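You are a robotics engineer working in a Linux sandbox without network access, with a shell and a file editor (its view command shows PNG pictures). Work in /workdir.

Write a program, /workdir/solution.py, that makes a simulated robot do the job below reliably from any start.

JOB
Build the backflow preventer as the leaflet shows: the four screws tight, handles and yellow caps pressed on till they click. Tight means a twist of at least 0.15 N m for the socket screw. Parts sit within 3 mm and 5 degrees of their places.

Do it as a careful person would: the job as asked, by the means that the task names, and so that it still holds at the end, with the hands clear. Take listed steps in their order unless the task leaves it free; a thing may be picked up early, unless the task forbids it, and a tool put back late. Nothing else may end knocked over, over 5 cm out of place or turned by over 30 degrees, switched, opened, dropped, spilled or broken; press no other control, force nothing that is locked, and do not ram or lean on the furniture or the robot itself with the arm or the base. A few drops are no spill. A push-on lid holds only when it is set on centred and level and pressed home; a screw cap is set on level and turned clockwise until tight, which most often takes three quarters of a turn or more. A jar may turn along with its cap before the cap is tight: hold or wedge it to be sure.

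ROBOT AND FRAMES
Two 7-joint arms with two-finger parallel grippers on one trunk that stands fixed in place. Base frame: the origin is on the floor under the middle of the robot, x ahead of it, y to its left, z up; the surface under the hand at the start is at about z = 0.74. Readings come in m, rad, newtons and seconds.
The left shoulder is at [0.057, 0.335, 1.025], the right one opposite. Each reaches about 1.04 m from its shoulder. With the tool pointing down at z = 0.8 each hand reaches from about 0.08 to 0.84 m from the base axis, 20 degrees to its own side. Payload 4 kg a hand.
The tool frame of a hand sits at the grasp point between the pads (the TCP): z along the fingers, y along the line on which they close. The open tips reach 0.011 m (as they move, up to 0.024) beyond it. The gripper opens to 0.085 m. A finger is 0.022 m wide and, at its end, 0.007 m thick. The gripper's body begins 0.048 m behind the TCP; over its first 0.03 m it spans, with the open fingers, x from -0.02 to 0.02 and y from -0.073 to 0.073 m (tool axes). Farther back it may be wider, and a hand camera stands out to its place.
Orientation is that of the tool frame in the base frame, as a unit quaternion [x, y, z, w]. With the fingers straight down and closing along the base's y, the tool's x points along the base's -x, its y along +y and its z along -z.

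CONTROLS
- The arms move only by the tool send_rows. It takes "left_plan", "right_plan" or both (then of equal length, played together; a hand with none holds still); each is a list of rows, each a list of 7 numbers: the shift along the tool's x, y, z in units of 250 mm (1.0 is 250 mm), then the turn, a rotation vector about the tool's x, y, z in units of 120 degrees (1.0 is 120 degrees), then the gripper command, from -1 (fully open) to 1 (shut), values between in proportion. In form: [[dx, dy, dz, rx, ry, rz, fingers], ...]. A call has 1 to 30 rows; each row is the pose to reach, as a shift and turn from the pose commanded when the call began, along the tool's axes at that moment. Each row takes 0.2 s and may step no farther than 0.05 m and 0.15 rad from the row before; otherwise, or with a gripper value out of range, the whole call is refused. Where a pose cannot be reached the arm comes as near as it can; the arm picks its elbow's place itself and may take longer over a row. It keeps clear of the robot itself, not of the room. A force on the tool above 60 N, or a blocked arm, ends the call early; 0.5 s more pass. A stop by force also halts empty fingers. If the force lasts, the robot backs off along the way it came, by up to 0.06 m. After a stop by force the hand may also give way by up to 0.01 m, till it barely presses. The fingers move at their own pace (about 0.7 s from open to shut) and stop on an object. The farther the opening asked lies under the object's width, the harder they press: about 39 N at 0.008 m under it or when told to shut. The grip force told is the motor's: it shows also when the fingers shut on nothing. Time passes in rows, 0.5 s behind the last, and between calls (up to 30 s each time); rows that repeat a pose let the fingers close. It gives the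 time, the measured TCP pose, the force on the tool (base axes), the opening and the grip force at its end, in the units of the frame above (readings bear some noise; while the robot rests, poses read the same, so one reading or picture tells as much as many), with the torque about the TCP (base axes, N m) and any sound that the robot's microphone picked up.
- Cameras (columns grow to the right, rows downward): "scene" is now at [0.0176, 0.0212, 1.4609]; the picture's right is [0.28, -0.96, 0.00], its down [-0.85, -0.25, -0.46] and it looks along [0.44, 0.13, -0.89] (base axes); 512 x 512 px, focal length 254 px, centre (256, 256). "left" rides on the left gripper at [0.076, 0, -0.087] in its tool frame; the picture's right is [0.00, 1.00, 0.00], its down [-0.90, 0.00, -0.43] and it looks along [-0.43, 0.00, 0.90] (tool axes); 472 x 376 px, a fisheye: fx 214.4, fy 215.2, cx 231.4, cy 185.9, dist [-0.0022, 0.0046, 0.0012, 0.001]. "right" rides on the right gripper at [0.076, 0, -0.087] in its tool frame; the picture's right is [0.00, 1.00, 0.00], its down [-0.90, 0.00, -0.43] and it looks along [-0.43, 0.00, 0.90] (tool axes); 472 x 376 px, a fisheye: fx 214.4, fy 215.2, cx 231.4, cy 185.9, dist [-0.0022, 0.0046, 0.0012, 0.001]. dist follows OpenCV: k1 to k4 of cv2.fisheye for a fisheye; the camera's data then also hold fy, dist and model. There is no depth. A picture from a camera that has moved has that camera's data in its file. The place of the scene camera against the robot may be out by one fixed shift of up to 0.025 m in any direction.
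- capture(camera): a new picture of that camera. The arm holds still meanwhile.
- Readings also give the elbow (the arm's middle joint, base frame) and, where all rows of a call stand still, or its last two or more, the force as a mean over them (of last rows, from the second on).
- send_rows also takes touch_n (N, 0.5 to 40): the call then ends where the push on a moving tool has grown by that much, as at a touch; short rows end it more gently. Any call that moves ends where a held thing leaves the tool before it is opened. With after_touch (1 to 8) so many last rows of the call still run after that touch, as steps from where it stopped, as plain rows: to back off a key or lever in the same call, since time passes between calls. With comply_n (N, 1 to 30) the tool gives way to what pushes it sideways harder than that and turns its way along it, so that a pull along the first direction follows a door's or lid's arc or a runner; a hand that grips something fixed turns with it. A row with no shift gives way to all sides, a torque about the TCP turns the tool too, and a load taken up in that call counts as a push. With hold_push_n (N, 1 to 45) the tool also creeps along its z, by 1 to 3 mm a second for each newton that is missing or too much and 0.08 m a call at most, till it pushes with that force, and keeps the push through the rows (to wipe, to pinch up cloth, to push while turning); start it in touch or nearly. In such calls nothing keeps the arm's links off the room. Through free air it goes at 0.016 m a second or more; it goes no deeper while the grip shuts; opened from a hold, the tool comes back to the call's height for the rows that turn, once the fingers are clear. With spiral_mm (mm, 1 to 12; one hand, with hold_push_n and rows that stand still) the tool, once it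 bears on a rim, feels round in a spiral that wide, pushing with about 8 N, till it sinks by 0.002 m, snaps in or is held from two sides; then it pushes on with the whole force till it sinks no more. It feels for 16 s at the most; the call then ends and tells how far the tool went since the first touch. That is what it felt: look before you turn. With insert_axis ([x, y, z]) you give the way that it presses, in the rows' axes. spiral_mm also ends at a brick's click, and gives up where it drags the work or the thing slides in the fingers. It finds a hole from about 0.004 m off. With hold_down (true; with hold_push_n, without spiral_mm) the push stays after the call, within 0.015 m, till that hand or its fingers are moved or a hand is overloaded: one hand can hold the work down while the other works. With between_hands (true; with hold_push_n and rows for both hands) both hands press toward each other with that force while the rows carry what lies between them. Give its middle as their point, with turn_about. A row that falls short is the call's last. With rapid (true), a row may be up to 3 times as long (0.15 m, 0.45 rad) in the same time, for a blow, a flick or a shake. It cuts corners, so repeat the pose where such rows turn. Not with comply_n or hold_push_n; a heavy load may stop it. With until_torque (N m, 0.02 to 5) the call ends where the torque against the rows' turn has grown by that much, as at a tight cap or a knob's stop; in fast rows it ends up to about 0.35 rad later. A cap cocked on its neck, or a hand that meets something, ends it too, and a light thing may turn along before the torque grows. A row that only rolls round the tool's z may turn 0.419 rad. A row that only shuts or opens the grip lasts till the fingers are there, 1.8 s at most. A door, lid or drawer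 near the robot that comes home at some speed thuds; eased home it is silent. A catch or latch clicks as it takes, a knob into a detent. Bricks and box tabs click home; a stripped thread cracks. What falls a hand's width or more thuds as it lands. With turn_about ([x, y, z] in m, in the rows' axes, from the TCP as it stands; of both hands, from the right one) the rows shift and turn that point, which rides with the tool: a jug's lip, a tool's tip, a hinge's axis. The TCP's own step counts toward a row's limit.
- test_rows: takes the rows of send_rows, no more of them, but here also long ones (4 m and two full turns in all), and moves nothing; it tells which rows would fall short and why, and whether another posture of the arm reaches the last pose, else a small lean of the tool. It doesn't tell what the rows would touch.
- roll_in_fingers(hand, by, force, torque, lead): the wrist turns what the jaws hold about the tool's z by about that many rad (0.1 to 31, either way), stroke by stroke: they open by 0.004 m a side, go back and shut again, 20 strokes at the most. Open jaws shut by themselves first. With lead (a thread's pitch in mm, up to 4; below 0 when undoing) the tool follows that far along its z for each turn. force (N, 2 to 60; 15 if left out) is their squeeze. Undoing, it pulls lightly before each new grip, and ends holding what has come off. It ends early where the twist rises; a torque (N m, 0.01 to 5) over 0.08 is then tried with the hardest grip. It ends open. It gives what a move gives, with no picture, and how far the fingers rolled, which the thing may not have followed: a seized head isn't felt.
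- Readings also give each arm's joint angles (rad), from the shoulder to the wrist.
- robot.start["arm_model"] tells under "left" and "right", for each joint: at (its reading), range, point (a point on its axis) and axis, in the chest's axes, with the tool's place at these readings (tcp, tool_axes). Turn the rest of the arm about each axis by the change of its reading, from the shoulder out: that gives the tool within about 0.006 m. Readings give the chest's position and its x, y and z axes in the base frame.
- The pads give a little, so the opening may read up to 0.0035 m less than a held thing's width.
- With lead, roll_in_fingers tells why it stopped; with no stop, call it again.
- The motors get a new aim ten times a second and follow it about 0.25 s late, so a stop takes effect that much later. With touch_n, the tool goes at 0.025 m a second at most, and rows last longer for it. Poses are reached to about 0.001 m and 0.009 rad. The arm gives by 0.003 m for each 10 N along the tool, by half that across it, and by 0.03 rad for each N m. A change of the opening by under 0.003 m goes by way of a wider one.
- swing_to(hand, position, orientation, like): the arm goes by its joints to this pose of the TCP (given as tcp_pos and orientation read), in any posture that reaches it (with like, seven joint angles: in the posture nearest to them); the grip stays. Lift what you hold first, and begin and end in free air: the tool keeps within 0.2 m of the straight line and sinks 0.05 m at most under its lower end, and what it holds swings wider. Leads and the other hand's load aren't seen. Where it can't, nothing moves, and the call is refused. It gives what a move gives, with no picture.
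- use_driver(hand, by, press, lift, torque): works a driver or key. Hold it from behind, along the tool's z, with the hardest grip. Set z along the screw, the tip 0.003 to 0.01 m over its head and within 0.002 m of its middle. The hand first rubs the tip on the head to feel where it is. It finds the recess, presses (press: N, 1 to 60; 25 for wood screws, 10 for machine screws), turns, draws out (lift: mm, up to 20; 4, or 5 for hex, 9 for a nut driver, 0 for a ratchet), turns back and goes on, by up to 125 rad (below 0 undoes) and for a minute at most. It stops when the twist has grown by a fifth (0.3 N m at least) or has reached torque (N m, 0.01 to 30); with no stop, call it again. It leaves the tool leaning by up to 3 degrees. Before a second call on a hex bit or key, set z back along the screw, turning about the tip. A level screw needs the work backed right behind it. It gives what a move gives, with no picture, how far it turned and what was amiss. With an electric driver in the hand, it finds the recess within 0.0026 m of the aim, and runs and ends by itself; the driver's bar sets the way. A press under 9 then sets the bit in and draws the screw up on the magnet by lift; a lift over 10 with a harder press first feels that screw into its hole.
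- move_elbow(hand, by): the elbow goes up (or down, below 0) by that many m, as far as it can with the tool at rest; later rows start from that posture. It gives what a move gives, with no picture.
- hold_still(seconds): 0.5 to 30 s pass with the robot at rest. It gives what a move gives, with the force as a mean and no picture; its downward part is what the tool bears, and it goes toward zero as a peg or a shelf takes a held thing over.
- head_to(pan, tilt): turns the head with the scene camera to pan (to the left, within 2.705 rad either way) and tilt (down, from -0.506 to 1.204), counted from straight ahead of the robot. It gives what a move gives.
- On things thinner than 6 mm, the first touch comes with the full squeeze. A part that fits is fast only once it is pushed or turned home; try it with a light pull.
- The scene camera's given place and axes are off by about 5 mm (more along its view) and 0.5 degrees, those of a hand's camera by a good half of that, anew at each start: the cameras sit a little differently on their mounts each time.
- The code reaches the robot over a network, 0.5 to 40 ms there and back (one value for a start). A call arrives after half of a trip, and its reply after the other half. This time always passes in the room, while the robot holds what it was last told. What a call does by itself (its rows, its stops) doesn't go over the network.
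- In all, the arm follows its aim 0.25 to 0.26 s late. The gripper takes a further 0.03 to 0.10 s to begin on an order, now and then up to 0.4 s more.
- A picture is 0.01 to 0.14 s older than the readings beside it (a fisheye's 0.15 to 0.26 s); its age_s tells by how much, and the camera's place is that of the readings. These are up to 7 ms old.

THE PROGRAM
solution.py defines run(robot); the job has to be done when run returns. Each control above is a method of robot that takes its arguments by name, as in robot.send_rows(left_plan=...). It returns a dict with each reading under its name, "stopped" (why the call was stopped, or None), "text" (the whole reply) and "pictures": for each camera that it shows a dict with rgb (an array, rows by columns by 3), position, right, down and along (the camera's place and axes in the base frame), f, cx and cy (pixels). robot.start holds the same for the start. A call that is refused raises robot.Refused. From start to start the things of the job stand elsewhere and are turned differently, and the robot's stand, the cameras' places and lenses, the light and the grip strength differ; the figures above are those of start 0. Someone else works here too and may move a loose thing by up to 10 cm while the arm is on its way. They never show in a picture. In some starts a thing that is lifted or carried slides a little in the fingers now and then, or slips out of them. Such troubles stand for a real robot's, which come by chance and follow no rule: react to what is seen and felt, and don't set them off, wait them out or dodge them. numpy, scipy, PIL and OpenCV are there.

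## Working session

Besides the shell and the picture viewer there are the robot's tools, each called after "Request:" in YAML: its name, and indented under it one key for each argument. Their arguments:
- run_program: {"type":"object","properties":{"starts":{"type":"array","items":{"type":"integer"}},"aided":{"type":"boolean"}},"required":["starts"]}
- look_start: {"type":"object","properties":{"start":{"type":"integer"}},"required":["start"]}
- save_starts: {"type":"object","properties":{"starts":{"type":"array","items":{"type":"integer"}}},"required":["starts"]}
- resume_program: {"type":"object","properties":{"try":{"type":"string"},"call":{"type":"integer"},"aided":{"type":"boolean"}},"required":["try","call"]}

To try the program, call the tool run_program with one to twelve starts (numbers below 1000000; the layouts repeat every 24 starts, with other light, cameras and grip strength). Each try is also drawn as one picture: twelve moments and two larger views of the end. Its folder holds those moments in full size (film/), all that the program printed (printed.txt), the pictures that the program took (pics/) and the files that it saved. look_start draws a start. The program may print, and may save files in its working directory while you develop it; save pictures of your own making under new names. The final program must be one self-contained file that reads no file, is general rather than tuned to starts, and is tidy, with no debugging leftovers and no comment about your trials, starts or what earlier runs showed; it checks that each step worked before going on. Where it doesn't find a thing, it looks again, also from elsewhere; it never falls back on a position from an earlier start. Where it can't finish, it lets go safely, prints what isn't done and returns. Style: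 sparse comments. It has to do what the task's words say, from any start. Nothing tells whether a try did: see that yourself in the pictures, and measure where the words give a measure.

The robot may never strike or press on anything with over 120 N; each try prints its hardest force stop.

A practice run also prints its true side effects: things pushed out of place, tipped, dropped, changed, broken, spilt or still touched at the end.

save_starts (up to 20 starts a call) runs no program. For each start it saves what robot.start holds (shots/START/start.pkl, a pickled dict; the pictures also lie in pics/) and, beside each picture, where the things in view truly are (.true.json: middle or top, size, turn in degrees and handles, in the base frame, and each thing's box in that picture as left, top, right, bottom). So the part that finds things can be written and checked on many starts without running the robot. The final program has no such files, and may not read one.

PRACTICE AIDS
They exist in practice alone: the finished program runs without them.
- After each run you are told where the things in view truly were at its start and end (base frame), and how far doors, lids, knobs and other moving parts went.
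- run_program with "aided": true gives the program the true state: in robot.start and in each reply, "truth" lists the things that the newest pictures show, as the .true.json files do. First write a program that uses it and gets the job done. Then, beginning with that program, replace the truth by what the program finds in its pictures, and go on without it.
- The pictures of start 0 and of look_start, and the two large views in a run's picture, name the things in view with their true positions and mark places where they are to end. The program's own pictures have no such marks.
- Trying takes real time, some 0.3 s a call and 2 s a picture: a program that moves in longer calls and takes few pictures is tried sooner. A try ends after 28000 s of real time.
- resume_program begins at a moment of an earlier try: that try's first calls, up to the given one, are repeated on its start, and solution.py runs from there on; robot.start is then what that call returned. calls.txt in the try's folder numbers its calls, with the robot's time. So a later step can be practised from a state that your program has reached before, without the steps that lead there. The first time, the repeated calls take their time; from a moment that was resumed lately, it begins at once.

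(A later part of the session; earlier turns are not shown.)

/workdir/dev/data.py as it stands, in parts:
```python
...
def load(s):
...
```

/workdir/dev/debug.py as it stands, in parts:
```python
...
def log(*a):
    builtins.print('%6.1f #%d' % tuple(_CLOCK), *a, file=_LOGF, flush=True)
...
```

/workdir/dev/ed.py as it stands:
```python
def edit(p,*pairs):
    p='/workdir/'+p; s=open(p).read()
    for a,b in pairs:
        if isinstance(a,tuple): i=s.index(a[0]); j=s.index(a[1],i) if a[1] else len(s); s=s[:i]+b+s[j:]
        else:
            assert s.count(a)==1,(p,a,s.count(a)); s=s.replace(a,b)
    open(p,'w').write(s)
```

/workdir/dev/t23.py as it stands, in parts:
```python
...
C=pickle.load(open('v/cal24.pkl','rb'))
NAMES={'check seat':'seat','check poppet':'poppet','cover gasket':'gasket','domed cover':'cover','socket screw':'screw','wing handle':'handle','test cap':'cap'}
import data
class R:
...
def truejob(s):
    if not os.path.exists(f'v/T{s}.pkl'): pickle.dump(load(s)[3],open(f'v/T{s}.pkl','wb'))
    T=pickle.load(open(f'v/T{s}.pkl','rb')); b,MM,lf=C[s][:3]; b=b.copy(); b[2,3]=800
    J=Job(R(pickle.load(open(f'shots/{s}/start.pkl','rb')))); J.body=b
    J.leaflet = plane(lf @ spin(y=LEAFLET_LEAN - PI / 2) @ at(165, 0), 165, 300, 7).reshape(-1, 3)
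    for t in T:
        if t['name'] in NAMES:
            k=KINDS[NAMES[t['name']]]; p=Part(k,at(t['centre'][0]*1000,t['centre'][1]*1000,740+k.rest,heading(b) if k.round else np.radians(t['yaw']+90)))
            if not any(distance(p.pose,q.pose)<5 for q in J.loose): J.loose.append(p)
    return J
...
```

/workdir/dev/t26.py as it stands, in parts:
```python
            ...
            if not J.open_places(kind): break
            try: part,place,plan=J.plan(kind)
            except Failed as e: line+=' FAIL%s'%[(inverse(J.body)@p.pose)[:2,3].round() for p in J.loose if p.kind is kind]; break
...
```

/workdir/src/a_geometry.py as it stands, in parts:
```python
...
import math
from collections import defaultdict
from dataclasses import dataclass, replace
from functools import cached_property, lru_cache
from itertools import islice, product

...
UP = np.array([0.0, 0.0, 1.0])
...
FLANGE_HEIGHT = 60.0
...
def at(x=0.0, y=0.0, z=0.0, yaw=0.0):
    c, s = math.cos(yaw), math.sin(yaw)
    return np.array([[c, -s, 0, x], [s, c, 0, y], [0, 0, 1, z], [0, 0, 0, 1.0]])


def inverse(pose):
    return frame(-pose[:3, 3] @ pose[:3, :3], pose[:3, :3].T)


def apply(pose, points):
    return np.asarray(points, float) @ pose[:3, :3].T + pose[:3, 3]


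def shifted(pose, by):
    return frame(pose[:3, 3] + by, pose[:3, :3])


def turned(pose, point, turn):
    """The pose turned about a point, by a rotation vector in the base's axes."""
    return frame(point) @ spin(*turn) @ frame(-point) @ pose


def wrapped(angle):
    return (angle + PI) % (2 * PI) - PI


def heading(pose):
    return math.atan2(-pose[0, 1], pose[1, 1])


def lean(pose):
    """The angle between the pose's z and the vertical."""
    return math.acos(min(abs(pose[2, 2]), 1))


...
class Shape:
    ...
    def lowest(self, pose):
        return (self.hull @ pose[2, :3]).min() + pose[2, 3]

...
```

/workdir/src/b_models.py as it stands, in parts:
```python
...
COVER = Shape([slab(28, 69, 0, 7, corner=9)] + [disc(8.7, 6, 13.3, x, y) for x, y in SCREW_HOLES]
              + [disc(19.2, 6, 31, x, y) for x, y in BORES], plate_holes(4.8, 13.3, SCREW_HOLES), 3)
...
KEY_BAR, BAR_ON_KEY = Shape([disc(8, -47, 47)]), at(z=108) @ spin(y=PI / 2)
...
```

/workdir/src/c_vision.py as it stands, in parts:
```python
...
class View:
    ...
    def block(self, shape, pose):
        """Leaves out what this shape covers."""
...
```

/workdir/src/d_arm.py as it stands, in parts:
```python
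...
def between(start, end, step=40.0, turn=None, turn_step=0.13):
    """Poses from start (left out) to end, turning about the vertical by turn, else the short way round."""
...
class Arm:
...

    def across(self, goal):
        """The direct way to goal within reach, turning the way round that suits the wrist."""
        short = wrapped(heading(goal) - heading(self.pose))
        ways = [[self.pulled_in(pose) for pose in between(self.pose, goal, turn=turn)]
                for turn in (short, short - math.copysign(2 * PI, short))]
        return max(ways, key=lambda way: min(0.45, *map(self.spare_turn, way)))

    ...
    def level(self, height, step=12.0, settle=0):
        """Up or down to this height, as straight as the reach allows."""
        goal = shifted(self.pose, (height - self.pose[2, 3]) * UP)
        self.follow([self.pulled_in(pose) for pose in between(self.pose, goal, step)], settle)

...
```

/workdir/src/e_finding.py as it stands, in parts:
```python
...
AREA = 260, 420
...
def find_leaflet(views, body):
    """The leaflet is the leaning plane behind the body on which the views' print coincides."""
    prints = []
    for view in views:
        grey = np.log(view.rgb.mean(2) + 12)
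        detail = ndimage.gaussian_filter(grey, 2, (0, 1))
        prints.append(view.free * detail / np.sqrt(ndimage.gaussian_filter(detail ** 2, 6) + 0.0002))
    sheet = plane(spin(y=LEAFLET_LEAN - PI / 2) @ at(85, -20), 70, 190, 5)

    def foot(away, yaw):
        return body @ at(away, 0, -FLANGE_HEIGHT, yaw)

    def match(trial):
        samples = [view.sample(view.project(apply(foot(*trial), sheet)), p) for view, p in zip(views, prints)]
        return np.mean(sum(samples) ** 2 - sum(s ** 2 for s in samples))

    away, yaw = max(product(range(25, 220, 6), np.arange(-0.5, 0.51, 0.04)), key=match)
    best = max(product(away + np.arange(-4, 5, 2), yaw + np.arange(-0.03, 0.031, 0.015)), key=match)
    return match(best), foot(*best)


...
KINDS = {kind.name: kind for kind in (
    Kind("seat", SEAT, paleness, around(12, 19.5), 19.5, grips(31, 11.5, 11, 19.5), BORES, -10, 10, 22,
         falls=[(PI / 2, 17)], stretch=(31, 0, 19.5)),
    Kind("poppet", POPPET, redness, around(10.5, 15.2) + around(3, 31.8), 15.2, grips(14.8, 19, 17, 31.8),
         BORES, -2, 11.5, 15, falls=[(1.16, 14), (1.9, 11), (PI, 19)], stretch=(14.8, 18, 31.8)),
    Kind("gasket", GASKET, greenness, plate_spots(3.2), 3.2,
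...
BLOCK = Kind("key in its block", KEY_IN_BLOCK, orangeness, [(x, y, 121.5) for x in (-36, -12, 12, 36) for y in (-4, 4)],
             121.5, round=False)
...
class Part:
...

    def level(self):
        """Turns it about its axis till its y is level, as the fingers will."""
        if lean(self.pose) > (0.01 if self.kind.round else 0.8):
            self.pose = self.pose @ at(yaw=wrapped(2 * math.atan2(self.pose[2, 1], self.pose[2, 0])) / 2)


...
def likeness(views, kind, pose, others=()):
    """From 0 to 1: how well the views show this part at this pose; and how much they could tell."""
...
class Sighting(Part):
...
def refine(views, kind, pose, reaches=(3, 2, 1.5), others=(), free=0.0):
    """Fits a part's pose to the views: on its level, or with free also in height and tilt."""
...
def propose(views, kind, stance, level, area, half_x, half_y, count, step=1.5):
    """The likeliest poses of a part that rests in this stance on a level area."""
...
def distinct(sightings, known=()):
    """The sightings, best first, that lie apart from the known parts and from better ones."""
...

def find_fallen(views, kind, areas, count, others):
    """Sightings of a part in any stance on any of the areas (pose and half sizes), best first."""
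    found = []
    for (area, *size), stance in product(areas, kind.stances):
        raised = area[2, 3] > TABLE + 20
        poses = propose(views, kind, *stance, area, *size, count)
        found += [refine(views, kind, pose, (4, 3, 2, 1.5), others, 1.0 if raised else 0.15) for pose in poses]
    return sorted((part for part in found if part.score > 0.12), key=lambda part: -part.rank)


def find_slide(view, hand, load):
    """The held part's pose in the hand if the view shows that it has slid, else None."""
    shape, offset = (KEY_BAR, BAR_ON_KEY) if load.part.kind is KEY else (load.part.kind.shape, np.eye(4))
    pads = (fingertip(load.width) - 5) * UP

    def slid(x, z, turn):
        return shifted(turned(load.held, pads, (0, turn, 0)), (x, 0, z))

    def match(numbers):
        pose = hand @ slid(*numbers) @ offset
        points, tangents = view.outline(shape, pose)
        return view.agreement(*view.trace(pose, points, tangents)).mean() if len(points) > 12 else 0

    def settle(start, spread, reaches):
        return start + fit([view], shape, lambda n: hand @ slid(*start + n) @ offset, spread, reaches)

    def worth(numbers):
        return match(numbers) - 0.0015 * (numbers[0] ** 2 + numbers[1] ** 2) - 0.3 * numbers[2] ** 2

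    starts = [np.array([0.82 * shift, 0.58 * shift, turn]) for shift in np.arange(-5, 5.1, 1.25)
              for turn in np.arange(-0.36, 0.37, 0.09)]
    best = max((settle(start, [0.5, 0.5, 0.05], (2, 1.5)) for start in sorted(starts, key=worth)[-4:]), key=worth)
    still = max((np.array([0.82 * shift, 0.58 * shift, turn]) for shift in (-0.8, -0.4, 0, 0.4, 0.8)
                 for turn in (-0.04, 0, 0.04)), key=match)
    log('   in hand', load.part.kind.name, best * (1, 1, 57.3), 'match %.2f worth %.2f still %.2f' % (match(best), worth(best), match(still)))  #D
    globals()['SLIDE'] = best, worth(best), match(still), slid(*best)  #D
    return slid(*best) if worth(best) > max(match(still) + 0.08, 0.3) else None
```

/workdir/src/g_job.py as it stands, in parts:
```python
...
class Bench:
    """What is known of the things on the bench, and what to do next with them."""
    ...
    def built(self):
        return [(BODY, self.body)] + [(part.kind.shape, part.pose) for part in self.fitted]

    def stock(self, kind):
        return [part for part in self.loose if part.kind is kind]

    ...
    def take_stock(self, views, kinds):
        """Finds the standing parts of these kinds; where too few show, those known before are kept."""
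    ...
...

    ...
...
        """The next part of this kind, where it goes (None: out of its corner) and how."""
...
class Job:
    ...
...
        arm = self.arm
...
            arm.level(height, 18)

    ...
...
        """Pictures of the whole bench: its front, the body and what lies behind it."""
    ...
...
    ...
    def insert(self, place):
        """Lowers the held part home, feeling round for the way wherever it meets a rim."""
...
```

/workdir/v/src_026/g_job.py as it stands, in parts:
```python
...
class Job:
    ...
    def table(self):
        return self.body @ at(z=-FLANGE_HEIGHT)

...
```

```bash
            if len(self.stock(part.kind)) < self.needed(part.kind):
                self.loose.append(part)
                log('   found', part.kind.name, '%.2f' % getattr(part, 'score', 0), part.pose[:3, 3], '%.0f' % np.degrees(heading(part.pose)))  #D

    def map_clutter(self, views):
        for view, part in product(views, self.loose):
            view.block(part.kind.shape, part.pose)
        self.clutter = find_clutter(views, self.area)
        feet = self.clutter[self.clutter[:, 2] < self.table[2, 3] + 10][::3]
        feet = feet[KDTree(self.known()[:, :2]).query(feet[:, :2])[0] > 12]
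        self.unseen = np.vstack([feet + height * UP for height in (26, 51, 76)])

    def add_found(self, part):
        """Takes note of a part that had been lost; tells whether it happens to sit in its place."""
        footprint = KDTree(part.points[:, :2])
        self.clutter, self.unseen = (cloud[footprint.query(cloud[:, :2])[0] > 6] for cloud in (self.clutter, self.unseen))
        for place in self.open_places(part.kind):
            if part.sits_at(place) and not part.kind.clicks:
                self.fitted.append(Part(part.kind, place))
                return True
        self.loose.append(part)
        return False

    def supports(self):
        """The heights on the body at which a fallen part may lie."""
        covered = any(part.kind.shape is COVER for part in self.fitted)
        return [self.body @ at(z=height) for height in (-12, 2, 11) + (34,) * covered]

    def overhead(self, poses, load):
        """The poses, raised till the hand and its load pass over what is near them."""
        cloud = np.vstack([self.known(), self.clutter, self.unseen])
        raised = []
        for pose in poses:
            foot, clear = pose[2, 3] - 25, self.table[2, 3] + CRUISE
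            if load:
                shape = load.part.kind.shape
                foot = min(foot, shape.lowest(pose @ load.held))
                if lean(pose) < 0.35:
                    away = np.linalg.norm(cloud[:, :2] - pose[:2, 3], axis=1) - np.abs(shape.hull[:, :2]).max() - 30
                    clear = np.clip(np.max(cloud[:, 2] + 18 - 0.6 * np.maximum(away, 0)), self.table[2, 3] + 45, clear)
            raised.append(shifted(pose, max(clear - foot, 0) * UP))
        return raised

    def grasps(self, part, *choices, without=None):
        return grasps(self.arms, part, self.built(), self.surroundings(part.pose, without or part), *choices)

    def releases(self, kind, grips):
        return [releases(self.arms, kind, place, self.surroundings(place), grips) for place in self.open_places(kind)]

    def plan(self, kind, current):
        """The next part of this kind, where it goes (None: out of its corner) and how."""
        parts, places = self.stock(kind), self.open_places(kind)
        part = next((part for part in parts if not part.upright or part.pose[2, 3] > self.table[2, 3] + 30), None)
        if part is None:
            puts = self.releases(kind, kind.plain_grips)
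            picks = [self.grasps(part, kind.plain_grips) for part in parts]
            options = [[combine(pick, put, current) for put in puts] for pick in picks]
            costs = np.minimum([[option.cost for option in row] for row in options], 30)
            i, j = min(zip(*linear_sum_assignment(costs)), key=lambda pair: costs[pair])
            part = parts[i]
            if costs[i, j] < 10:
                return part, places[j], options[i][j]
        grips, picks = self.all_ways(part)
        if part.upright:
            puts = self.releases(kind, grips)
            choices = [(place, combine(picks, put, current)) for place, put in zip(places, puts)]
            if not kind.rest and cheapest(option for _, option in choices).cost > 12:
                choices += self.relays(part, grips, picks, puts, current)
        else:
            choices = self.rightings(part, grips, picks, current)
        if cheapest(picks.values()).cost > 10 and part.top[2] < self.table[2, 3] + 31.5:
            drag = best_drag(self.arms, part, self.surroundings(part.pose, part))
            choices.append((None, replace(drag, cost=drag.cost + (18 if part.upright else 35))))
        place, option = min(choices, key=lambda choice: choice[1].cost, default=(None, Option()))
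        if option.cost == math.inf:
            raise Failed(f"no hand can take a {kind.name} to its place")
        return part, place, option

    def all_ways(self, part):
        """The grips worth a thought on an awkward part, and their picks."""
        every = part.kind.grips + part.kind.slant_grips * (not part.upright)
        picks = self.grasps(part, every, (14, 7))
        ranked = sorted(picks, key=lambda key: picks[key].cost + key[1].cost)
        good = [grip for arm, grip in ranked[:16 if part.upright else None] if picks[arm, grip].cost < math.inf]
        return [grip for grip in every if grip.plain or grip in good], picks

    def free_spots(self, part):
        around = self.surroundings(self.table @ at(-160, 0), part)
        spots = [self.table @ at(x, y) for x, y in product(range(-260, -80, 25), range(-125, 126, 25))]
        spots.sort(key=lambda spot: abs(spot[1, 3]) + abs(spot[0, 3] - 450)
                   - 8 * min(around.clearances(Shape([disc(15, 0, 80)]), spot, 35)))
        chosen = []
        for spot in spots:
            if all(distance(spot, other) > 45 for other in chosen):
                chosen.append(spot)
        return [spot for spot in chosen[:3] if min(around.clearances(Shape([disc(28, 0, 80)]), spot)) > 2]

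    def relays(self, part, grips, picks, puts, current):
        """Free spots on the bench where a hand can leave the part for a better grip."""
        kind, choices = part.kind, []
        for spot, yaw in product(self.free_spots(part), [0] if kind.round else np.arange(6) * PI / 6):
            there = self.grasps(Part(kind, spot @ at(yaw=yaw)), grips, without=part)
            first = combine(picks, there, current, 0.3)
            second = cheapest(combine(there, put, first.arm) for put in puts)
            choices.append((spot @ at(yaw=yaw), replace(first, cost=first.cost + second.cost + 3)))
        return choices

    def rightings(self, part, grips, picks, current):
        """Free spots where a hand can stand a toppled part up, or lay one down that is on its head."""
        kind, choices = part.kind, []
        stance = kind.stances[int(part.pose[2, 2] < -0.7)][0]
        alike = kind.round and stance[2, 2] > 0.99
        for spot in self.free_spots(part):
            around = self.surroundings(spot, part)
            for yaw in [0] if alike else np.arange(12) * PI / 6:
                place = spot @ at(yaw=yaw) @ stance
                choices.append((place, combine(picks, releases(self.arms, kind, place, around, grips), current)))
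        return choices

    def early_moves(self):
        """Moves to free spots for the parts that the cover would shut in."""
        cover = Part(KINDS["cover"], self.open_places(KINDS["cover"])[0])
        for part in list(self.loose):
            if part.kind.name in ("screw", "handle", "cap") and distance(part.pose, self.table) < 130:
                self.fitted.append(cover)
                later = cheapest(self.grasps(part, part.kind.plain_grips).values()).cost
                if later > 10:
                    later = cheapest(self.grasps(part, part.kind.grips, (14, 7)).values()).cost
                self.fitted.remove(cover)
                if later > 10:
                    grips, picks = self.all_ways(part)
                    choices = self.relays(part, grips, picks, self.releases(part.kind, grips), None)
                    if choices and cheapest(picks.values()).cost < (later - 4 if later < 20 else 25):
                        yield part, *min(choices, key=lambda choice: choice[1].cost)

    def driving_pose(self, screw, current):
        """The arm that stands straightest over the screw, and its pose at the start of a stroke beside the dome."""
        head = apply(screw.pose, (0, 0, 29))
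        dome = min((apply(self.body, (*bore, 0)) - head for bore in BORES), key=np.linalg.norm)
        for tilt in np.arange(0, 0.4, 0.02):
            poses = {}
            for arm in self.arms:
                ahead = arm.azimuth(head) + PI
                roll = wrapped(2 * (ahead - math.atan2(dome[1], dome[0]))) / 2
                poses[arm] = tool(head, ahead, -tilt) @ at(z=-20.5, yaw=roll - STROKE / 2)
            able = [arm for arm in self.arms if arm.spare_reach(shifted(poses[arm], 20 * UP)) > 0]
            if able:
                arm = current if current in able else max(able, key=lambda a: a.spare_reach(poses[a]))
                return arm, poses[arm]
        raise Failed("a screw is out of reach")

    def key_hold(self, key, screws):
        """The arm and the tool's pose on the key that reach it and all these screws."""
        options = []
        for arm, tilt in product(self.arms, (0, 0.15, 0.3, 0.45, 0.6)):
            hold = tool((0, 0, 108), 0, -tilt) @ at(z=-6)
            facing = at(yaw=PI * (math.cos(heading(key) - arm.azimuth(key[:3, 3])) > 0))
            poses = [key @ facing @ at(z=lift) @ hold for lift in (0, 50)]
            poses += [key_on(arm, screw) @ at(z=lift, yaw=side * KEY_STROKE / 2) @ hold
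                      for screw in screws for side in (-1, 0, 1) for lift in (0, 18)]
            options.append(Option(posture_cost(arm, poses) + 4 * tilt, arm, facing @ hold, 16, 18))
        option = cheapest(options)
        if option.cost == math.inf:
            raise Failed("no hand can take the key to the screws")
        return option


def key_on(arm, screw):
    return at(*screw.top, arm.azimuth(screw.top) + PI)


# ---------------------------------------------------------------- the job

PITCH = 1.25
SEATED = -8.5
STROKE, KEY_STROKE = 1.35, 1.3
SNUG, TIGHT, KEY_TIGHT = 0.1, 0.19, 0.25
PROBES = np.array([(0, 0, 0)] * 2 + around(0.9, 0)[::2] + around(1.6, 0)
                  + [(side * x, y, 0) for x in (2.6, 3.8, 5, 6.2) for side in (1, -1) for y in (0, 1.3, -1.3)])


class Job:
    def __init__(self, robot):
        self.robot = robot
        self.arms = [Arm(robot, "left"), Arm(robot, "right")]
        self.arm = self.bench = None
        self.offsets = cycle((0, 40, -40))

    # -- moving about

    def rise(self):
        arm = self.arm
        height = self.bench.overhead([arm.pose], arm.load)[0][2, 3] if self.bench else 0
        if arm.pose[2, 3] < height - 5:
            arm.level(height, 18)

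    def use(self, arm):
        if self.arm not in (arm, None):
            self.rise()
            self.arm.glide(self.arm.rest_pose())
        self.arm = arm

    def feel_along(self, poses, force=5, settle=0):
        """Moves gently; what stops the hand is kept in mind."""
        arm, start = self.arm, self.arm.pose
        for _ in range(3):
            arm.follow(poses, settle, touch_n=force)
            if not arm.stopped:
                return
            if np.linalg.norm(arm.force) > 0.6 * force:
                log('   contact', arm.force, arm.torque, apply(inverse(arm.pose), arm.contact()[-1]))  #D
                self.bench.clutter = np.vstack([self.bench.clutter, arm.contact()])
                back = start[:3, 3] - arm.pose[:3, 3]
                arm.move(shifted(arm.pose, back * min(30 / max(np.linalg.norm(back), 1), 1)), 8)
                break
            poses = poses[min(range(len(poses)), key=lambda k: distance(poses[k], arm.pose)):]
        raise Failed("something is in the hand's way")

    def travel(self, arm, goal):
        self.use(arm)
        self.rise()
        way = self.bench.overhead(arm.across(arm.pulled_in(goal), 25 if arm.load else 40), arm.load)
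        arm.follow([arm.pulled_in(pose) for pose in way], 0)
        arm.raise_elbow()
        down = [arm.pulled_in(pose) for pose in between(way[-1], goal, 12)]
        if arm.load:
            arm.follow(down)
        else:
            self.feel_along(down, 7, 2)

    # -- looking

    def view_from(self, arm, pose):
        self.use(arm)
        arm.glide(pose)
        return arm.look()

    def sweep(self, arm, body):
        """Pictures of the whole bench: its front, the body and what lies behind it."""
        offset = next(self.offsets)
        rows = [y + offset for y in (170, -20, -220)][::arm.sign]
        spots = ([(-210, y, 190, -0.15) for y in rows] + [(-70, y, 190, -0.2) for y in rows[::-1]]
                 + [(-30, side * 110 * arm.sign - 20 + offset, 200, -0.55) for side in (1, -1)])
        arm.aim_fingers(OPEN)
        return [self.view_from(arm, body @ tool(spot[:3], PI, spot[3]) @ frame(-CAMERA)) for spot in spots]

    def circle(self, arm, body):
        """Pictures of the flange from all sides."""
        ahead = arm.azimuth(body[:3, 3]) - heading(body)
        spots = ((180, -0.3, -30, -90, 75), (250, 0, -10, -20, 55), (180, -0.1, -35, 0, 55), (110, 0, -10, 10, 55),
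                 (50, 0, -10, -10, 60), (140, -0.2, -25, 90, 75), (180, -0.2, -150, 100, 150))
        return [self.view_from(arm, body @ tool((x, y * arm.sign, z), ahead + math.radians(yaw) * arm.sign, tilt))
                for yaw, tilt, x, y, z in spots]

    def spot_body(self):
        for head in (None, (0.0, 0.9), (0.5, 0.9), (-0.5, 0.9)):
            if head:
                self.robot.head_to(pan=head[0], tilt=head[1])
            score, body = find_body(View(self.robot.capture(camera="scene")["pictures"]["scene"]))
            log('body', '%.2f' % score, body[:3, 3])  #D
            if score > 0.15:
                return body
        raise Failed("the body was not found")

    def survey(self):
        for arm in self.arms:
            arm.move(shifted(arm.pose, (-60, 0, 40)))
            arm.unfold()
        guess = self.spot_body()
        first, second = sorted(self.arms, key=lambda arm: np.linalg.norm(arm.shoulder - guess[:3, 3]))
        for _ in range(3):
            views = self.sweep(first, guess)
            score, body = find_flange(views[3:], guess)
            log('flange', '%.2f' % score, body[:3, 3])  #D
            if score > 0.15:
                break
        else:
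            raise Failed("the body's flange was not found")
        close = self.circle(first, body)
        body = calibrate(views[3:] + close, body, first.mount, [10, 10, 5, 0.05])
        others = self.circle(second, body)
        calibrate(others, body, second.mount, [0.5, 0.5, 0.5, 0.005])
        log('calibrated', body[:3, 3], '%.2f' % np.degrees(heading(body)), first.mount * [1, 1, 1, 1e3, 1e3, 1e3], second.mount * [1, 1, 1, 1e3, 1e3, 1e3])  #D
        if abs(body[2, 3] - FLANGE_HEIGHT - TABLE) < 3:
            body[2, 3] = TABLE + FLANGE_HEIGHT
        self.bench = Bench(self.arms, body, find_leaflet(views[3:], body))
        views += close + others[-1:]
        self.bench.take_stock(views, [BLOCK, *KINDS.values()])
        self.bench.map_clutter(views)

    def examine(self, rough):
        """Looks at a part closely from several sides; returns it as it lies, if it is there."""
        bench, kind, views = self.bench, rough.kind, []
        around = bench.surroundings(rough.pose)
        for turn in (-2.1, -0.7, 0.7, 2.1):
            option = best_view(self.arms, rough, turn, bench.built(), around, self.arm)
            if option.cost < 25:
                option.arm.aim_fingers(OPEN)
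                self.travel(option.arm, option.grasp)
                views.append(option.arm.look())
        found = find_exactly(views, rough, bench.table, bench.supports(), bench.built(), bench.stock(kind) + bench.fitted)
        log('EXAMINED', kind.name, len(views), found and ('%.2f' % found.score, (inverse(bench.body) @ found.pose)[:3, 3], found.pose[:3, 2]), truth(self, kind, rough.middle))  #D
        return found

    def search(self, kind):
        """Looks over the bench and the body for a part that has fallen or been moved."""
        bench = self.bench
        self.rise()
        views = self.sweep(self.arm, bench.body)
        bench.take_stock(views, [other for other in (BLOCK, *KINDS.values()) if other is not kind or kind is BLOCK])
        if kind is BLOCK:
            return
        for rough in find_lost(views, kind, bench.area, bench.supports(), bench.built(), bench.loose, bench.fitted)[:4]:
            log('SIGHTING', kind.name, '%.2f' % rough.score, (inverse(bench.body) @ rough.pose)[:3, 3], rough.pose[:3, 2])  #D
            if len(bench.stock(kind)) < bench.needed(kind) and (part := self.examine(rough)):
                bench.add_found(part)

    def look_closely(self, part):
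        """Finds a standing part anew in a picture from close by; returns how it has moved."""
        if part.examined:
            return np.eye(4)
        view, built = self.arm.look(), self.bench.built()
        if hidden(part, view.eye, built) > 0.5:
            log('   close look: hidden')  #D
            return np.eye(4)
        seen = refine([view], part.kind, part.pose, (6, 4, 3, 2, 1.5), built)
        log('   close look', '%.2f' % seen.score, (seen.pose - part.pose)[:2, 3], '%.1f' % np.degrees(heading(seen.pose) - heading(part.pose)))  #D
        if seen.score < 0.25 or distance(seen.pose, part.pose) > 4:
            self.bench.loose.remove(part)
            raise Missing(f"the {part.kind.name} is not where it was")
        moved, part.pose = seen.pose @ inverse(part.pose), seen.pose
        return moved

    # -- one part

    def approach(self, part, option, gap):
        """Brings the hand before the part; returns the grasp as a close look corrects it."""
        self.use(option.arm)
        option.arm.aim_fingers(gap)
        self.travel(option.arm, option.grasp @ at(z=-LOOK_BACK))
        return self.look_closely(part) @ option.grasp

    def close_on(self, part, option, grasp):
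        arm = self.arm
        try:
            self.feel_along(between(arm.pose, grasp, 5))
            arm.align(grasp, (0, 0, 20), 0.8)
        except Failed:
            self.bench.loose.remove(part)
            raise
        arm.fingers(0)
        if not -4.5 < arm.gap - option.width < 2:
            log('   gap', arm.gap)  #D
            self.bench.loose.remove(part)
            arm.fingers(option.width + option.margin)
            arm.move(grasp @ at(z=-LOOK_BACK), 8)
            raise Missing(f"the fingers missed the {part.kind.name}")

    def pick(self, part, option):
        arm = option.arm
        grasp = self.approach(part, option, option.width + option.margin)
        self.close_on(part, option, grasp)
        held = inverse(arm.pose) @ part.pose
        held[1, 3] -= apply(held, part.kind.middle)[1]
        arm.load = Load(part, held, option.width)
        self.bench.loose.remove(part)
        if part.kind.rest and abs(part.pose[2, 3] - self.bench.table[2, 3] - part.kind.rest) < 3:
            self.bench.clutter = np.vstack([self.bench.clutter, part.points])
        lifted = shifted(arm.pose, 3 * UP)
        arm.follow([lifted] + between(lifted, grasp @ inverse(option.grasp) @ option.leave, 8), 0)

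    def carry(self, place, lift):
        """Takes the held part to lift above place; returns the tool's pose that has it in place."""
        arm, load = self.arm, self.arm.load
        self.travel(arm, shifted(place @ inverse(load.held), lift * UP))
        slid = find_slide(arm.look(), arm.pose, load)
        if slid is not None:
            log('SLID')  #D
            load.held = slid
            way = way_down(load.part.kind, place @ inverse(slid))
            if self.bench.surroundings(place).cost(hand_shape(load.width + 7), way) + posture_cost(arm, way[:2]) == math.inf:
                raise Failed(f"the {load.part.kind.name} has slid in the fingers")
            arm.move(shifted(way[0], lift * UP), 5)
        return place @ inverse(load.held)

    def release(self):
        arm = self.arm
        arm.relax()
        load, arm.load = arm.load, None
        arm.fingers(load.width + 7)
        arm.level(arm.pose[2, 3] + 45, 6, 2)

    def set_down(self, place):
        part = self.arm.load.part
        self.arm.move(shifted(self.carry(place, 20), -6 * UP), 2, touch_n=4, settle=0)
        self.release()
        part.pose, part.examined = place, False
        if part.upright and abs(place[2, 3] - self.bench.table[2, 3] - part.kind.rest) < 1:
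            self.bench.loose.append(part)
        elif part := self.examine(part):
            self.bench.add_found(part)

    def insert(self, place):
        """Lowers the held part home, feeling round for the way wherever it meets a rim."""
        arm, load, kind = self.arm, self.arm.load, self.arm.load.part.kind
        release = self.carry(place, kind.hover + 8)
        tips = apply(inverse(load.held), [(x, 0, fingertip(load.width)) for x in (-11, 11)])
        overhang = max(0, -tips[:, 2].min())
        arm.heard = ""

        def height():
            return (arm.pose @ load.held)[2, 3] - place[2, 3]

        def push(line, start, end, force):
            lifts = np.linspace(start, end, math.ceil((start - end) / 1.5) + 1)
            arm.follow([shifted(line, lift * UP) for lift in lifts], 1, touch_n=force)
            log('   push %.1f' % height(), ((arm.pose @ load.held) - place)[:2, 3], arm.force, arm.heard)  #D

        def home(line):
            if not kind.clicks:
                push(line, height() - 1, -5, 6)
                return height() < 1 + overhang
            for depth, force in ((-5, 15), (-9, 25)):
                if "snap" not in arm.heard and height() > depth + 2 and (force < 20 or height() < 4):
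                    push(line, height() - 1, depth, force)
                    arm.call(self.robot.hold_still, seconds=0.5)
            return "snap" in arm.heard

        arm.move(shifted(release, (kind.entry + 2) * UP), 5, touch_n=5, settle=0)
        barrier = max(kind.entry, height() - 2.5)
        for aside in apply(at(yaw=heading(release)), PROBES):
            line = shifted(release, aside)
            push(line, barrier + 1.5, barrier - 2.4, 4)
            if height() < barrier - 1.2 or "snap" in arm.heard:
                if home(line):
                    return
                barrier = height()
            elif height() > barrier + 0.7:
                barrier = height()
        raise Failed(f"the {kind.name} does not go in")

    def drag(self, part, option):
        arm = option.arm
        press = self.approach(part, option, 0)
        self.bench.loose.remove(part)
        self.feel_along(between(arm.pose, shifted(press, 3 * UP), 5))
        arm.move(shifted(press, -3 * UP), 1, touch_n=4, settle=0)
        shift = (option.release - option.grasp)[:3, 3]
        down = shifted(press, (arm.pose[2, 3] - press[2, 3] - 1.3) * UP)
        arm.follow([down] + between(down, shifted(down, shift), 3), 0)
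        arm.level(arm.pose[2, 3] + 6)
        arm.move(arm.pose @ at(z=-LOOK_BACK), 10)
        if part := self.examine(Part(part.kind, shifted(part.pose, 0.7 * shift))):
            self.bench.add_found(part)

    def confirm(self, part):
        """Checks by sight that a part which went home by feel has stayed there."""
        view, built = self.arm.look(), self.bench.built()
        rise = fit([view], part.kind.shape, lambda n: part.pose @ at(*n), [0.3, 0.3, 4], (5, 3, 2, 1.5), built)[2]
        points, tangents = view.outline(part.kind.shape, part.pose, built)
        match = view.agreement(*view.trace(part.pose @ at(z=rise), points, tangents)).mean() if len(points) else 0
        log('   inspect', part.kind.name, '%.2f %.1f' % (match, rise))  #D
        if match < 0.2 or rise > 3:
            seen = self.examine(part)
            if seen and not seen.sits_at(part.pose, 2):
                self.bench.add_found(seen)
                raise Failed(f"the {part.kind.name} is not in its place")

    def advance(self, part, place, option):
        """Takes a part to a place on the body or the bench; with no place, out of its corner."""
        kind = part.kind
        log('PLAN', kind.name, option.arm.side, 'cost %.1f' % option.cost, 'tilt %.2f' % lean(option.grasp), 'w %.0f+%.0f' % (option.width, option.margin), (inverse(self.bench.body) @ part.pose)[:3, 3], '->', place if place is None else (inverse(self.bench.body) @ place)[:3, 3], 'tilt %.2f' % lean(option.release))  #D
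        if place is None:
            return self.drag(part, option)
        self.pick(part, option)
        turn = heading(inverse(place) @ option.release @ self.arm.load.held)
        place = place @ at(yaw=turn if kind.round else PI * round(turn / PI))
        if place[2, 3] < self.bench.table[2, 3] + 30:
            return self.set_down(place)
        self.insert(place)
        self.release()
        part.pose = place
        if not kind.clicks:
            self.confirm(part)
        self.bench.fitted.append(part)

    def let_go(self):
        """Puts back what the hand still holds, and lifts the hand clear."""
        arm = self.arm
        for _ in range(2):
            with suppress(Failed):
                arm.relax()
                if arm.load and arm.load.part.kind is KEY:
                    self.return_key()
                elif arm.load:
                    self.set_down(arm.load.part.pose)
        if arm.load:
            arm.move(shifted(arm.pose, -200 * UP), 5, touch_n=5)
            self.release()
        self.rise()

    def persist(self, step, *arguments, tries=3):
        for left in reversed(range(tries)):
            try:
                return step(*arguments)
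            except Failed as trouble:
                log('TROUBLE', trouble)  #D
                self.let_go()
                if not left:
                    raise

    def fit_next(self, kind):
        """Fits one part, after as many searches and moves on the bench as that takes."""
        bench = self.bench
        count = bench.needed(kind)
        for _ in range(6):
            if len(bench.stock(kind)) < bench.needed(kind):
                self.search(kind)
            if bench.needed(kind) == count and not bench.stock(kind):
                raise Missing(f"a {kind.name} was not found")
            if bench.needed(kind) == count:
                self.advance(*bench.plan(kind, self.arm))
            if bench.needed(kind) < count:
                return
        raise Failed(f"a {kind.name} could not be fitted")

    # -- screws

    def take_head(self, screw):
        arm, start = self.bench.driving_pose(screw, self.arm)
        log('HEAD', arm.side, 'tilt %.2f' % lean(start), start[:3, 3])  #D
        self.use(arm)
        arm.aim_fingers(19)
        self.travel(arm, shifted(start, 20 * UP))
        self.feel_along(between(arm.pose, start, 5))
        return start

    def twist(self, start, torque):
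        """One stroke of the fingers; tells whether the screw resisted with this torque."""
        arm = self.arm
        arm.align(start, (0, 0, 20), 0.8)
        arm.fingers(0)
        gripped = arm.gap > 9
        if gripped:
            arm.roll(STROKE, until_torque=torque)
        resisted = bool(arm.stopped)
        log('   twist', torque, resisted, arm.torque[2], arm.reply[arm.side + '_grip_force'])  #D
        arm.fingers(19)
        if not gripped:
            raise Failed("the fingers missed a screw's head")
        arm.move(start, settle=0)
        return resisted

    def run_down(self, screw):
        start, lead = self.take_head(screw), PITCH * STROKE / (2 * PI)
        seated = self.bench.body[2, 3] + SEATED
        while screw.pose[2, 3] > seated + lead:
            self.arm.align(start, (0, 0, 20), 0.8)
            self.arm.ratchet(3, STROKE, lead)
            screw.pose, start = shifted(screw.pose, -3 * lead * UP), shifted(start, -3 * lead * UP)
        if not any(self.twist(start, SNUG) for _ in range(15)):
            raise Failed("a screw does not come down")
        screw.pose[2, 3] = seated
        log('   snug', true_screw(self, screw))  #D

    def tighten_by_hand(self, screw):
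        start = self.take_head(screw)
        tight = any(self.twist(start, TIGHT) for _ in range(3))
        log('   by hand', tight, true_screw(self, screw))  #D
        return tight

    def take_key(self, screws):
        if not self.bench.stock(BLOCK):
            self.search(BLOCK)
        if not self.bench.stock(BLOCK):
            raise Missing("the key was not found")
        block = self.bench.stock(BLOCK)[0]
        key = block.pose @ KEY_PLACE
        option = self.bench.key_hold(key, screws)
        arm, hold = option.arm, option.grasp
        log('KEY', arm.side, 'cost %.1f' % option.cost, 'tilt %.2f' % lean(hold))  #D
        self.approach(block, replace(option, grasp=key @ hold), option.width + option.margin)
        key = block.pose @ KEY_PLACE
        x, y, yaw = fit([arm.look()], KEY_BAR, lambda n: key @ at(n[0], n[1], 0, n[2]) @ BAR_ON_KEY, [3, 3, 0.05],
                        (5, 4, 3, 2, 1.5))
        log('   bar', np.array([x, y, np.degrees(yaw)]), key[:3, 3])  #D
        key = key @ at(x, y, 0, yaw)
        self.close_on(block, option, key @ hold)
        key = key @ at(yaw=heading(hold))
        held = inverse(arm.pose) @ key
        held[1, 3] -= (held @ BAR_ON_KEY)[1, 3]
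        arm.load = Load(Part(KEY, key), held, option.width)
        arm.move(shifted(arm.pose, 48 * UP), 4)

    def return_key(self):
        self.insert(self.arm.load.part.pose)
        self.release()

    def turn_key(self, screw):
        """Sets the key on the head and turns it under a light push, till it has dropped in and the screw resists."""
        arm, load = self.arm, self.arm.load
        start = key_on(arm, screw) @ at(yaw=KEY_STROKE / 2)
        line = self.carry(start, 16)

        def tip():
            return (arm.pose @ load.held)[:3, 3]

        probes, aside = iter(apply(at(yaw=heading(line)), PROBES)), np.zeros(3)
        for _ in range(len(PROBES) + 6):
            arm.move(shifted(line, aside + 6 * UP), 10, settle=0)
            arm.follow([shifted(line, aside + lift * UP) for lift in np.arange(4.5, -7, -1.5)], 1, touch_n=4)
            met = tip()[2] - start[2, 3]
            arm.move(shifted(arm.pose, -1.5 * UP), settle=0)
            arm.follow([turned(arm.pose, tip(), -turn * UP) for turn in np.linspace(0, KEY_STROKE, 15)[1:]], 1,
                       until_torque=KEY_TIGHT)
            tight, end = bool(arm.stopped), tip()[2] - start[2, 3]
            log('   key', '%.1f %.1f' % (met, end), (tip() - start[:3, 3])[:2], arm.force, tight, '%.2f' % wrapped(heading(line) - heading(arm.pose)), arm.torque[2])  #D
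            eased = turned(arm.pose, tip(), 0.09 * UP)
            arm.follow([eased, eased, shifted(eased, 4 * UP), shifted(eased, (8 - end) * UP)], 0)
            if tight:
                return log('   key tight', true_screw(self, screw))  #D
                return
            if end > max(met - 1.5, -2.5):
                aside = next(probes, aside)
        raise Failed("a screw did not come tight")

    def tighten_with_key(self, screws):
        if screws:
            self.take_key(screws)
            while screws:
                self.turn_key(screws[0])
                del screws[0]
            self.return_key()

    def tighten(self):
        bench = self.bench
        screws = [min((part for part in bench.fitted if part.kind.shape is SCREW),
                      key=lambda part: distance(part.pose, bench.body @ at(*hole))) for hole in SCREW_HOLES]
        for screw in screws:
            self.persist(self.run_down, screw)
        self.persist(self.tighten_with_key, [screw for screw in screws if not self.persist(self.tighten_by_hand, screw)])

    def build(self):
        self.survey()
        for move in self.bench.early_moves():
            with suppress(Failed):
                self.persist(self.advance, *move, tries=1)
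        for kind in KINDS.values():
            while self.bench.needed(kind):
                self.persist(self.fit_next, kind, tries=5)
            if kind.shape is SCREW:
                self.tighten()


def run(robot):
    job = Job(robot)
    try:
        job.build()
    except Failed as trouble:
        left = [kind.name for kind in KINDS.values() if not job.bench or job.bench.needed(kind)]
        print(f"Not done: {trouble}. Still to fit: {', '.join(left) or 'nothing'}.")
    with suppress(Failed):
        job.use(None)
E
```

```text
(no output)
```

```bash
cd /workdir && python3 - <<'E'
import sys; sys.path.insert(0,'dev')
from ed import edit
edit('src/a_geometry.py',
('from collections import defaultdict\n','from collections import defaultdict\nfrom contextlib import suppress\n'),
('from itertools import islice, product','from itertools import cycle, product'))
edit('src/b_models.py',
('KEY_BAR, BAR_ON_KEY','KEY_PLACE = at(z=10)\nKEY_BAR, BAR_ON_KEY'))
edit('src/d_arm.py',
('def across(self, goal):','def across(self, goal, step=40.0):'),
('between(self.pose, goal, turn=turn)]','between(self.pose, goal, step, turn)]'))
edit('src/e_finding.py',
('''    best = max(product(away + np.arange(-4, 5, 2), yaw + np.arange(-0.03, 0.031, 0.015)), key=match)
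    return match(best), foot(*best)
''','''    return foot(*max(product(away + np.arange(-4, 5, 2), yaw + np.arange(-0.03, 0.031, 0.015)), key=match))
'''),
('''    def level(self):
        """Turns it about its axis till its y is level, as the fingers will."""
        if lean(self.pose) > (0.01 if self.kind.round else 0.8):
            self.pose = self.pose @ at(yaw=wrapped(2 * math.atan2(self.pose[2, 1], self.pose[2, 0])) / 2)
''','''    def sits_at(self, place, slack=1.0):
        error = inverse(place) @ self.pose
        off = apply(error, self.kind.middle) - self.kind.middle
        skew = 0 if self.kind.round else abs(wrapped(2 * heading(error))) / 2
        return (math.hypot(*off[:2]) + 50 * skew < slack * (1.5 if self.kind.round else 0.9)
                and abs(off[2]) < 2 * slack and error[2, 2] > math.cos(0.07 * slack))
'''),
(('def find_fallen(','def find_slide'),'''def find_lying(views, kind, areas, others, free, count):
    """Sightings of a part in any stance on any of the areas (pose and half sizes), best first."""
    poses = [pose for (area, *size), stance in product(areas, kind.stances)
             for pose in propose(views, kind, *stance, area, *size, count)]
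    poses.sort(key=lambda pose: -likeness(views, kind, pose, others)[0])
    found = [refine(views, kind, pose, (4, 3, 2, 1.5), others, free) for pose in poses[:6 * count]]
    return sorted((part for part in found if part.score > 0.12), key=lambda part: -part.rank)


def settled(pose, kind, table):
    """The pose set straight if it nearly is, else turned about its axis till its y is level, as the fingers need."""
    middle = apply(pose, kind.middle)
    if lean(pose) < 0.1 and abs(kind.shape.lowest(pose) - table) < 2.5:
        pose = turned(pose, middle, np.cross(pose[:3, 2], UP) * np.sign(pose[2, 2]))
        return shifted(pose, (table - kind.shape.lowest(pose)) * UP)
    if lean(pose) > (0.01 if kind.round else 0.8):
        return pose @ at(yaw=wrapped(2 * math.atan2(pose[2, 1], pose[2, 0])) / 2)
    return pose


'''))
edit('src/g_job.py',
('''    def supports(self):
        """The heights on the body at which a fallen part may lie."""
        covered = any(part.kind.shape is COVER for part in self.fitted)
        return [self.body @ at(z=height) for height in (-12, 2, 11) + (34,) * covered]
''','''    def ledges(self):
        """The heights above the flange at which a fallen part may lie on the body."""
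        return (-12, 2, 11) + (34,) * any(part.kind.shape is COVER for part in self.fitted)

    def strays(self, sightings, kind):
        """The sightings that are not of a part of this kind that is known already."""
        return distinct(sightings, [part for part in self.loose + self.fitted if part.kind is kind])

    def find_lost(self, views, kind):
        """Rough sightings of a lost part, on the body and on the bench. The other parts are found anew."""
        found = find_lying(views, kind, [(self.body @ at(-10, 0, z), 55, 190) for z in self.ledges()],
                           self.built(), 1, 3)
        self.take_stock(views, [other for other in (BLOCK, *KINDS.values()) if other is not kind])
        for view, part in product(views, self.loose):
            view.block(part.kind.shape, part.pose)
        found += find_lying(views, kind, [(self.area, *AREA)], (), 0.2, 4)
        return self.strays(sorted(found, key=lambda part: -part.score), kind)

    def find_exactly(self, views, rough):
        """The part that close views show about here, if any."""
        x, y, _ = apply(inverse(self.body), rough.middle)
        heights = [z - FLANGE_HEIGHT for z in (0, 9, 18, 27)] + [*self.ledges()] * int(abs(x) < 75 and abs(y) < 200)
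        reach = 35 + np.abs(rough.kind.shape.hull).max()
        areas = [(self.body @ at(x, y, z), reach, reach) for z in heights]
        found = self.strays(find_lying(views, rough.kind, areas, self.built(), 1, 3), rough.kind)
        log('   sightings', [('%.2f/%.2f' % (p.score, p.rank), (inverse(self.body) @ p.pose)[:3, 3].round(), '%.2f' % p.pose[2, 2]) for p in found[:3]])  #D
        if found and found[0].score > 0.27:
            return Part(rough.kind, settled(found[0].pose, rough.kind, self.table[2, 3]), examined=True)
        return None
'''),
('''        found = find_exactly(views, rough, bench.table, bench.supports(), bench.built(), bench.stock(kind) + bench.fitted)
        log('EXAMINED', kind.name, len(views), found and ('%.2f' % found.score, (inverse(bench.body) @ found.pose)[:3, 3], found.pose[:3, 2]), truth(self, kind, rough.middle))  #D
        return found
''','''        found = bench.find_exactly(views, rough) if views else None
        log('EXAMINED', rough.kind.name, len(views), found and (found.middle, found.pose[:3, 2]), truth(self, rough))  #D
        return found
'''),
('bench, kind, views = self.bench, rough.kind, []','bench, views = self.bench, []'),
(('''        self.rise()
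        views = self.sweep(self.arm, bench.body)''','''            log('SIGHTING\''''),'''        self.rise()
        for rough in bench.find_lost(self.sweep(self.arm, bench.body), kind)[:4]:
'''),
('''            self.search(BLOCK)
''','''            self.rise()
            self.bench.take_stock(self.sweep(self.arm, self.bench.body), [BLOCK])
'''))
edit('dev/debug.py',(('def _true_screw',None),'''def true_screw(job, screw):
    rep = job.robot.capture(camera=job.arm.side)
    for t in rep.get('truth', ()):
        if t['name'] == 'socket screw' and np.linalg.norm(np.array(t['centre'][:2]) * 1000 - screw.pose[:2, 3]) < 8:
            return t['yaw'], t['centre'][2]
_NAMES = {'check seat':'seat','check poppet':'poppet','cover gasket':'gasket','domed cover':'cover','socket screw':'screw','wing handle':'handle','test cap':'cap'}
def truth(job, rough):
    rep = job.robot.capture(camera=job.arm.side)
    ts = [t for t in rep.get('truth', ()) if _NAMES.get(t['name']) == rough.kind.name]
    t = min(ts, key=lambda t: np.linalg.norm(np.array(t['centre']) * 1000 - rough.middle), default=None)
    return t and 'TRUE %s' % {k: v for k, v in t.items() if k not in ('name', 'box', 'handles')}
'''))
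edit('dev/t23.py',(('    J=Job(R(','    for t in T:'),'''    J=Bench(Job(R(pickle.load(open(f'shots/{s}/start.pkl','rb')))).arms,b,lf); J.arm=None
'''),(("if __name__",None),''))
edit('dev/t26.py',('J.plan(kind)','J.plan(kind,J.arm)'))
E
export OMP_NUM_THREADS=1 OPENBLAS_NUM_THREADS=1; (timeout 550 python3 dev/t26.py 2 0 1 3 4 5 > v/o1.txt 2>&1 & timeout 550 python3 dev/t26.py 9 6 7 8 10 11 > v/o2.txt 2>&1; wait); cat v/o1.txt v/o2.txt
```

```text
2 n15 E:screw r10 24s |se l7/2 r7/2 |po r2/1 r2/2 |ga r11/4 |co r7/3 |sc r1/1 l3/1 l4/3 r5/3 |ha r2/1 l4/1 |ca l1/1 l3/2 r26/8D r3/2 67s
0 n15 3s |se l5/0 r6/1 |po l1/0 l0/0 |ga r8/0 |co r2/1 |sc r0/0 r1/1 l1/0 l0/0 |ha r1/0 l8/0w |ca l1/1 r1/0 l7/2 44s
1 n15 1s |se l4/0 r4/0 |po r0/0 r0/0 |ga r8/1 |co r2/0 |sc r0/0 r0/0 r1/0 r1/0 |ha r0/0 l2/0 |ca l0/0 r1/0 r4/3 29s
3 n15 3s |se r4/0 r4/0 |po r0/0 l1/0 |ga l7/0 |co r2/0 |sc r0/0 r0/0 l1/0 l1/0 |ha l1/0 l9/0w |ca l0/0 l1/0 l1/0 37s
4 n15 2s |se l4/0 l4/0 |po l0/0 l3/1 |ga l7/0 |co r2/0 |sc r0/0 r0/0 r1/0 l1/0 |ha l1/0 l2/1 |ca l0/0 l1/0 r1/0 29s
5 n15 3s |se l5/0 l7/2 |po l0/0 r1/0 |ga r7/0 |co r1/0 |sc r0/0 r0/0 r1/0 l1/0 |ha l1/0 l3/2 |ca l0/0 l0/0 r8/1 55s
9 n15 25s |se l4/0 l8/2 |po l0/0 l0/0 |ga l7/0 |co r2/0 |sc r0/0 r0/0 r0/0 r0/0 |ha l2/0 l3/2 |ca l0/0 l0/0 l33/8D r1/0 95s
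6 n15 3s |se r4/0 r5/1 |po r1/0 l1/0 |ga r8/0 |co r1/0 |sc r0/0 l1/0 l0/0 l2/1 |ha l1/0 l7/0w |ca l0/0 l0/0 l1/0 31s
7 n15 2s |se l4/0 l3/0 |po l0/0 l0/0 |ga l7/0 |co r3/1 |sc r0/0 l1/0 l0/0 l1/1 |ha l0/0 l2/1 |ca l0/0 l0/0 l0/0 26s
8 n15 15s |se l4/0 l3/0 |po l0/0 l0/0 |ga r8/0 |co r1/0 |sc r0/0 r0/0 r0/0 r1/0 |ha r8/1 r3/2 |ca r0/0 l1/0 l13/5R l1/0 85s
10 n15 9s |se l4/0 l3/0 |po l0/0 l0/0 |ga r8/0 |co r1/0 |sc r0/0 r0/0 l1/0 l0/0 |ha l4/2 r25/5D r4/0 |ca r0/0 r0/0 r0/0 61s
11 n15 1s |se l4/0 l4/0 |po l0/0 l0/0 |ga l7/0 |co l2/0 |sc l0/0 l0/0 l0/0 l3/2 |ha l1/0 l2/1 |ca l0/0 l0/0 l1/0 25s
```

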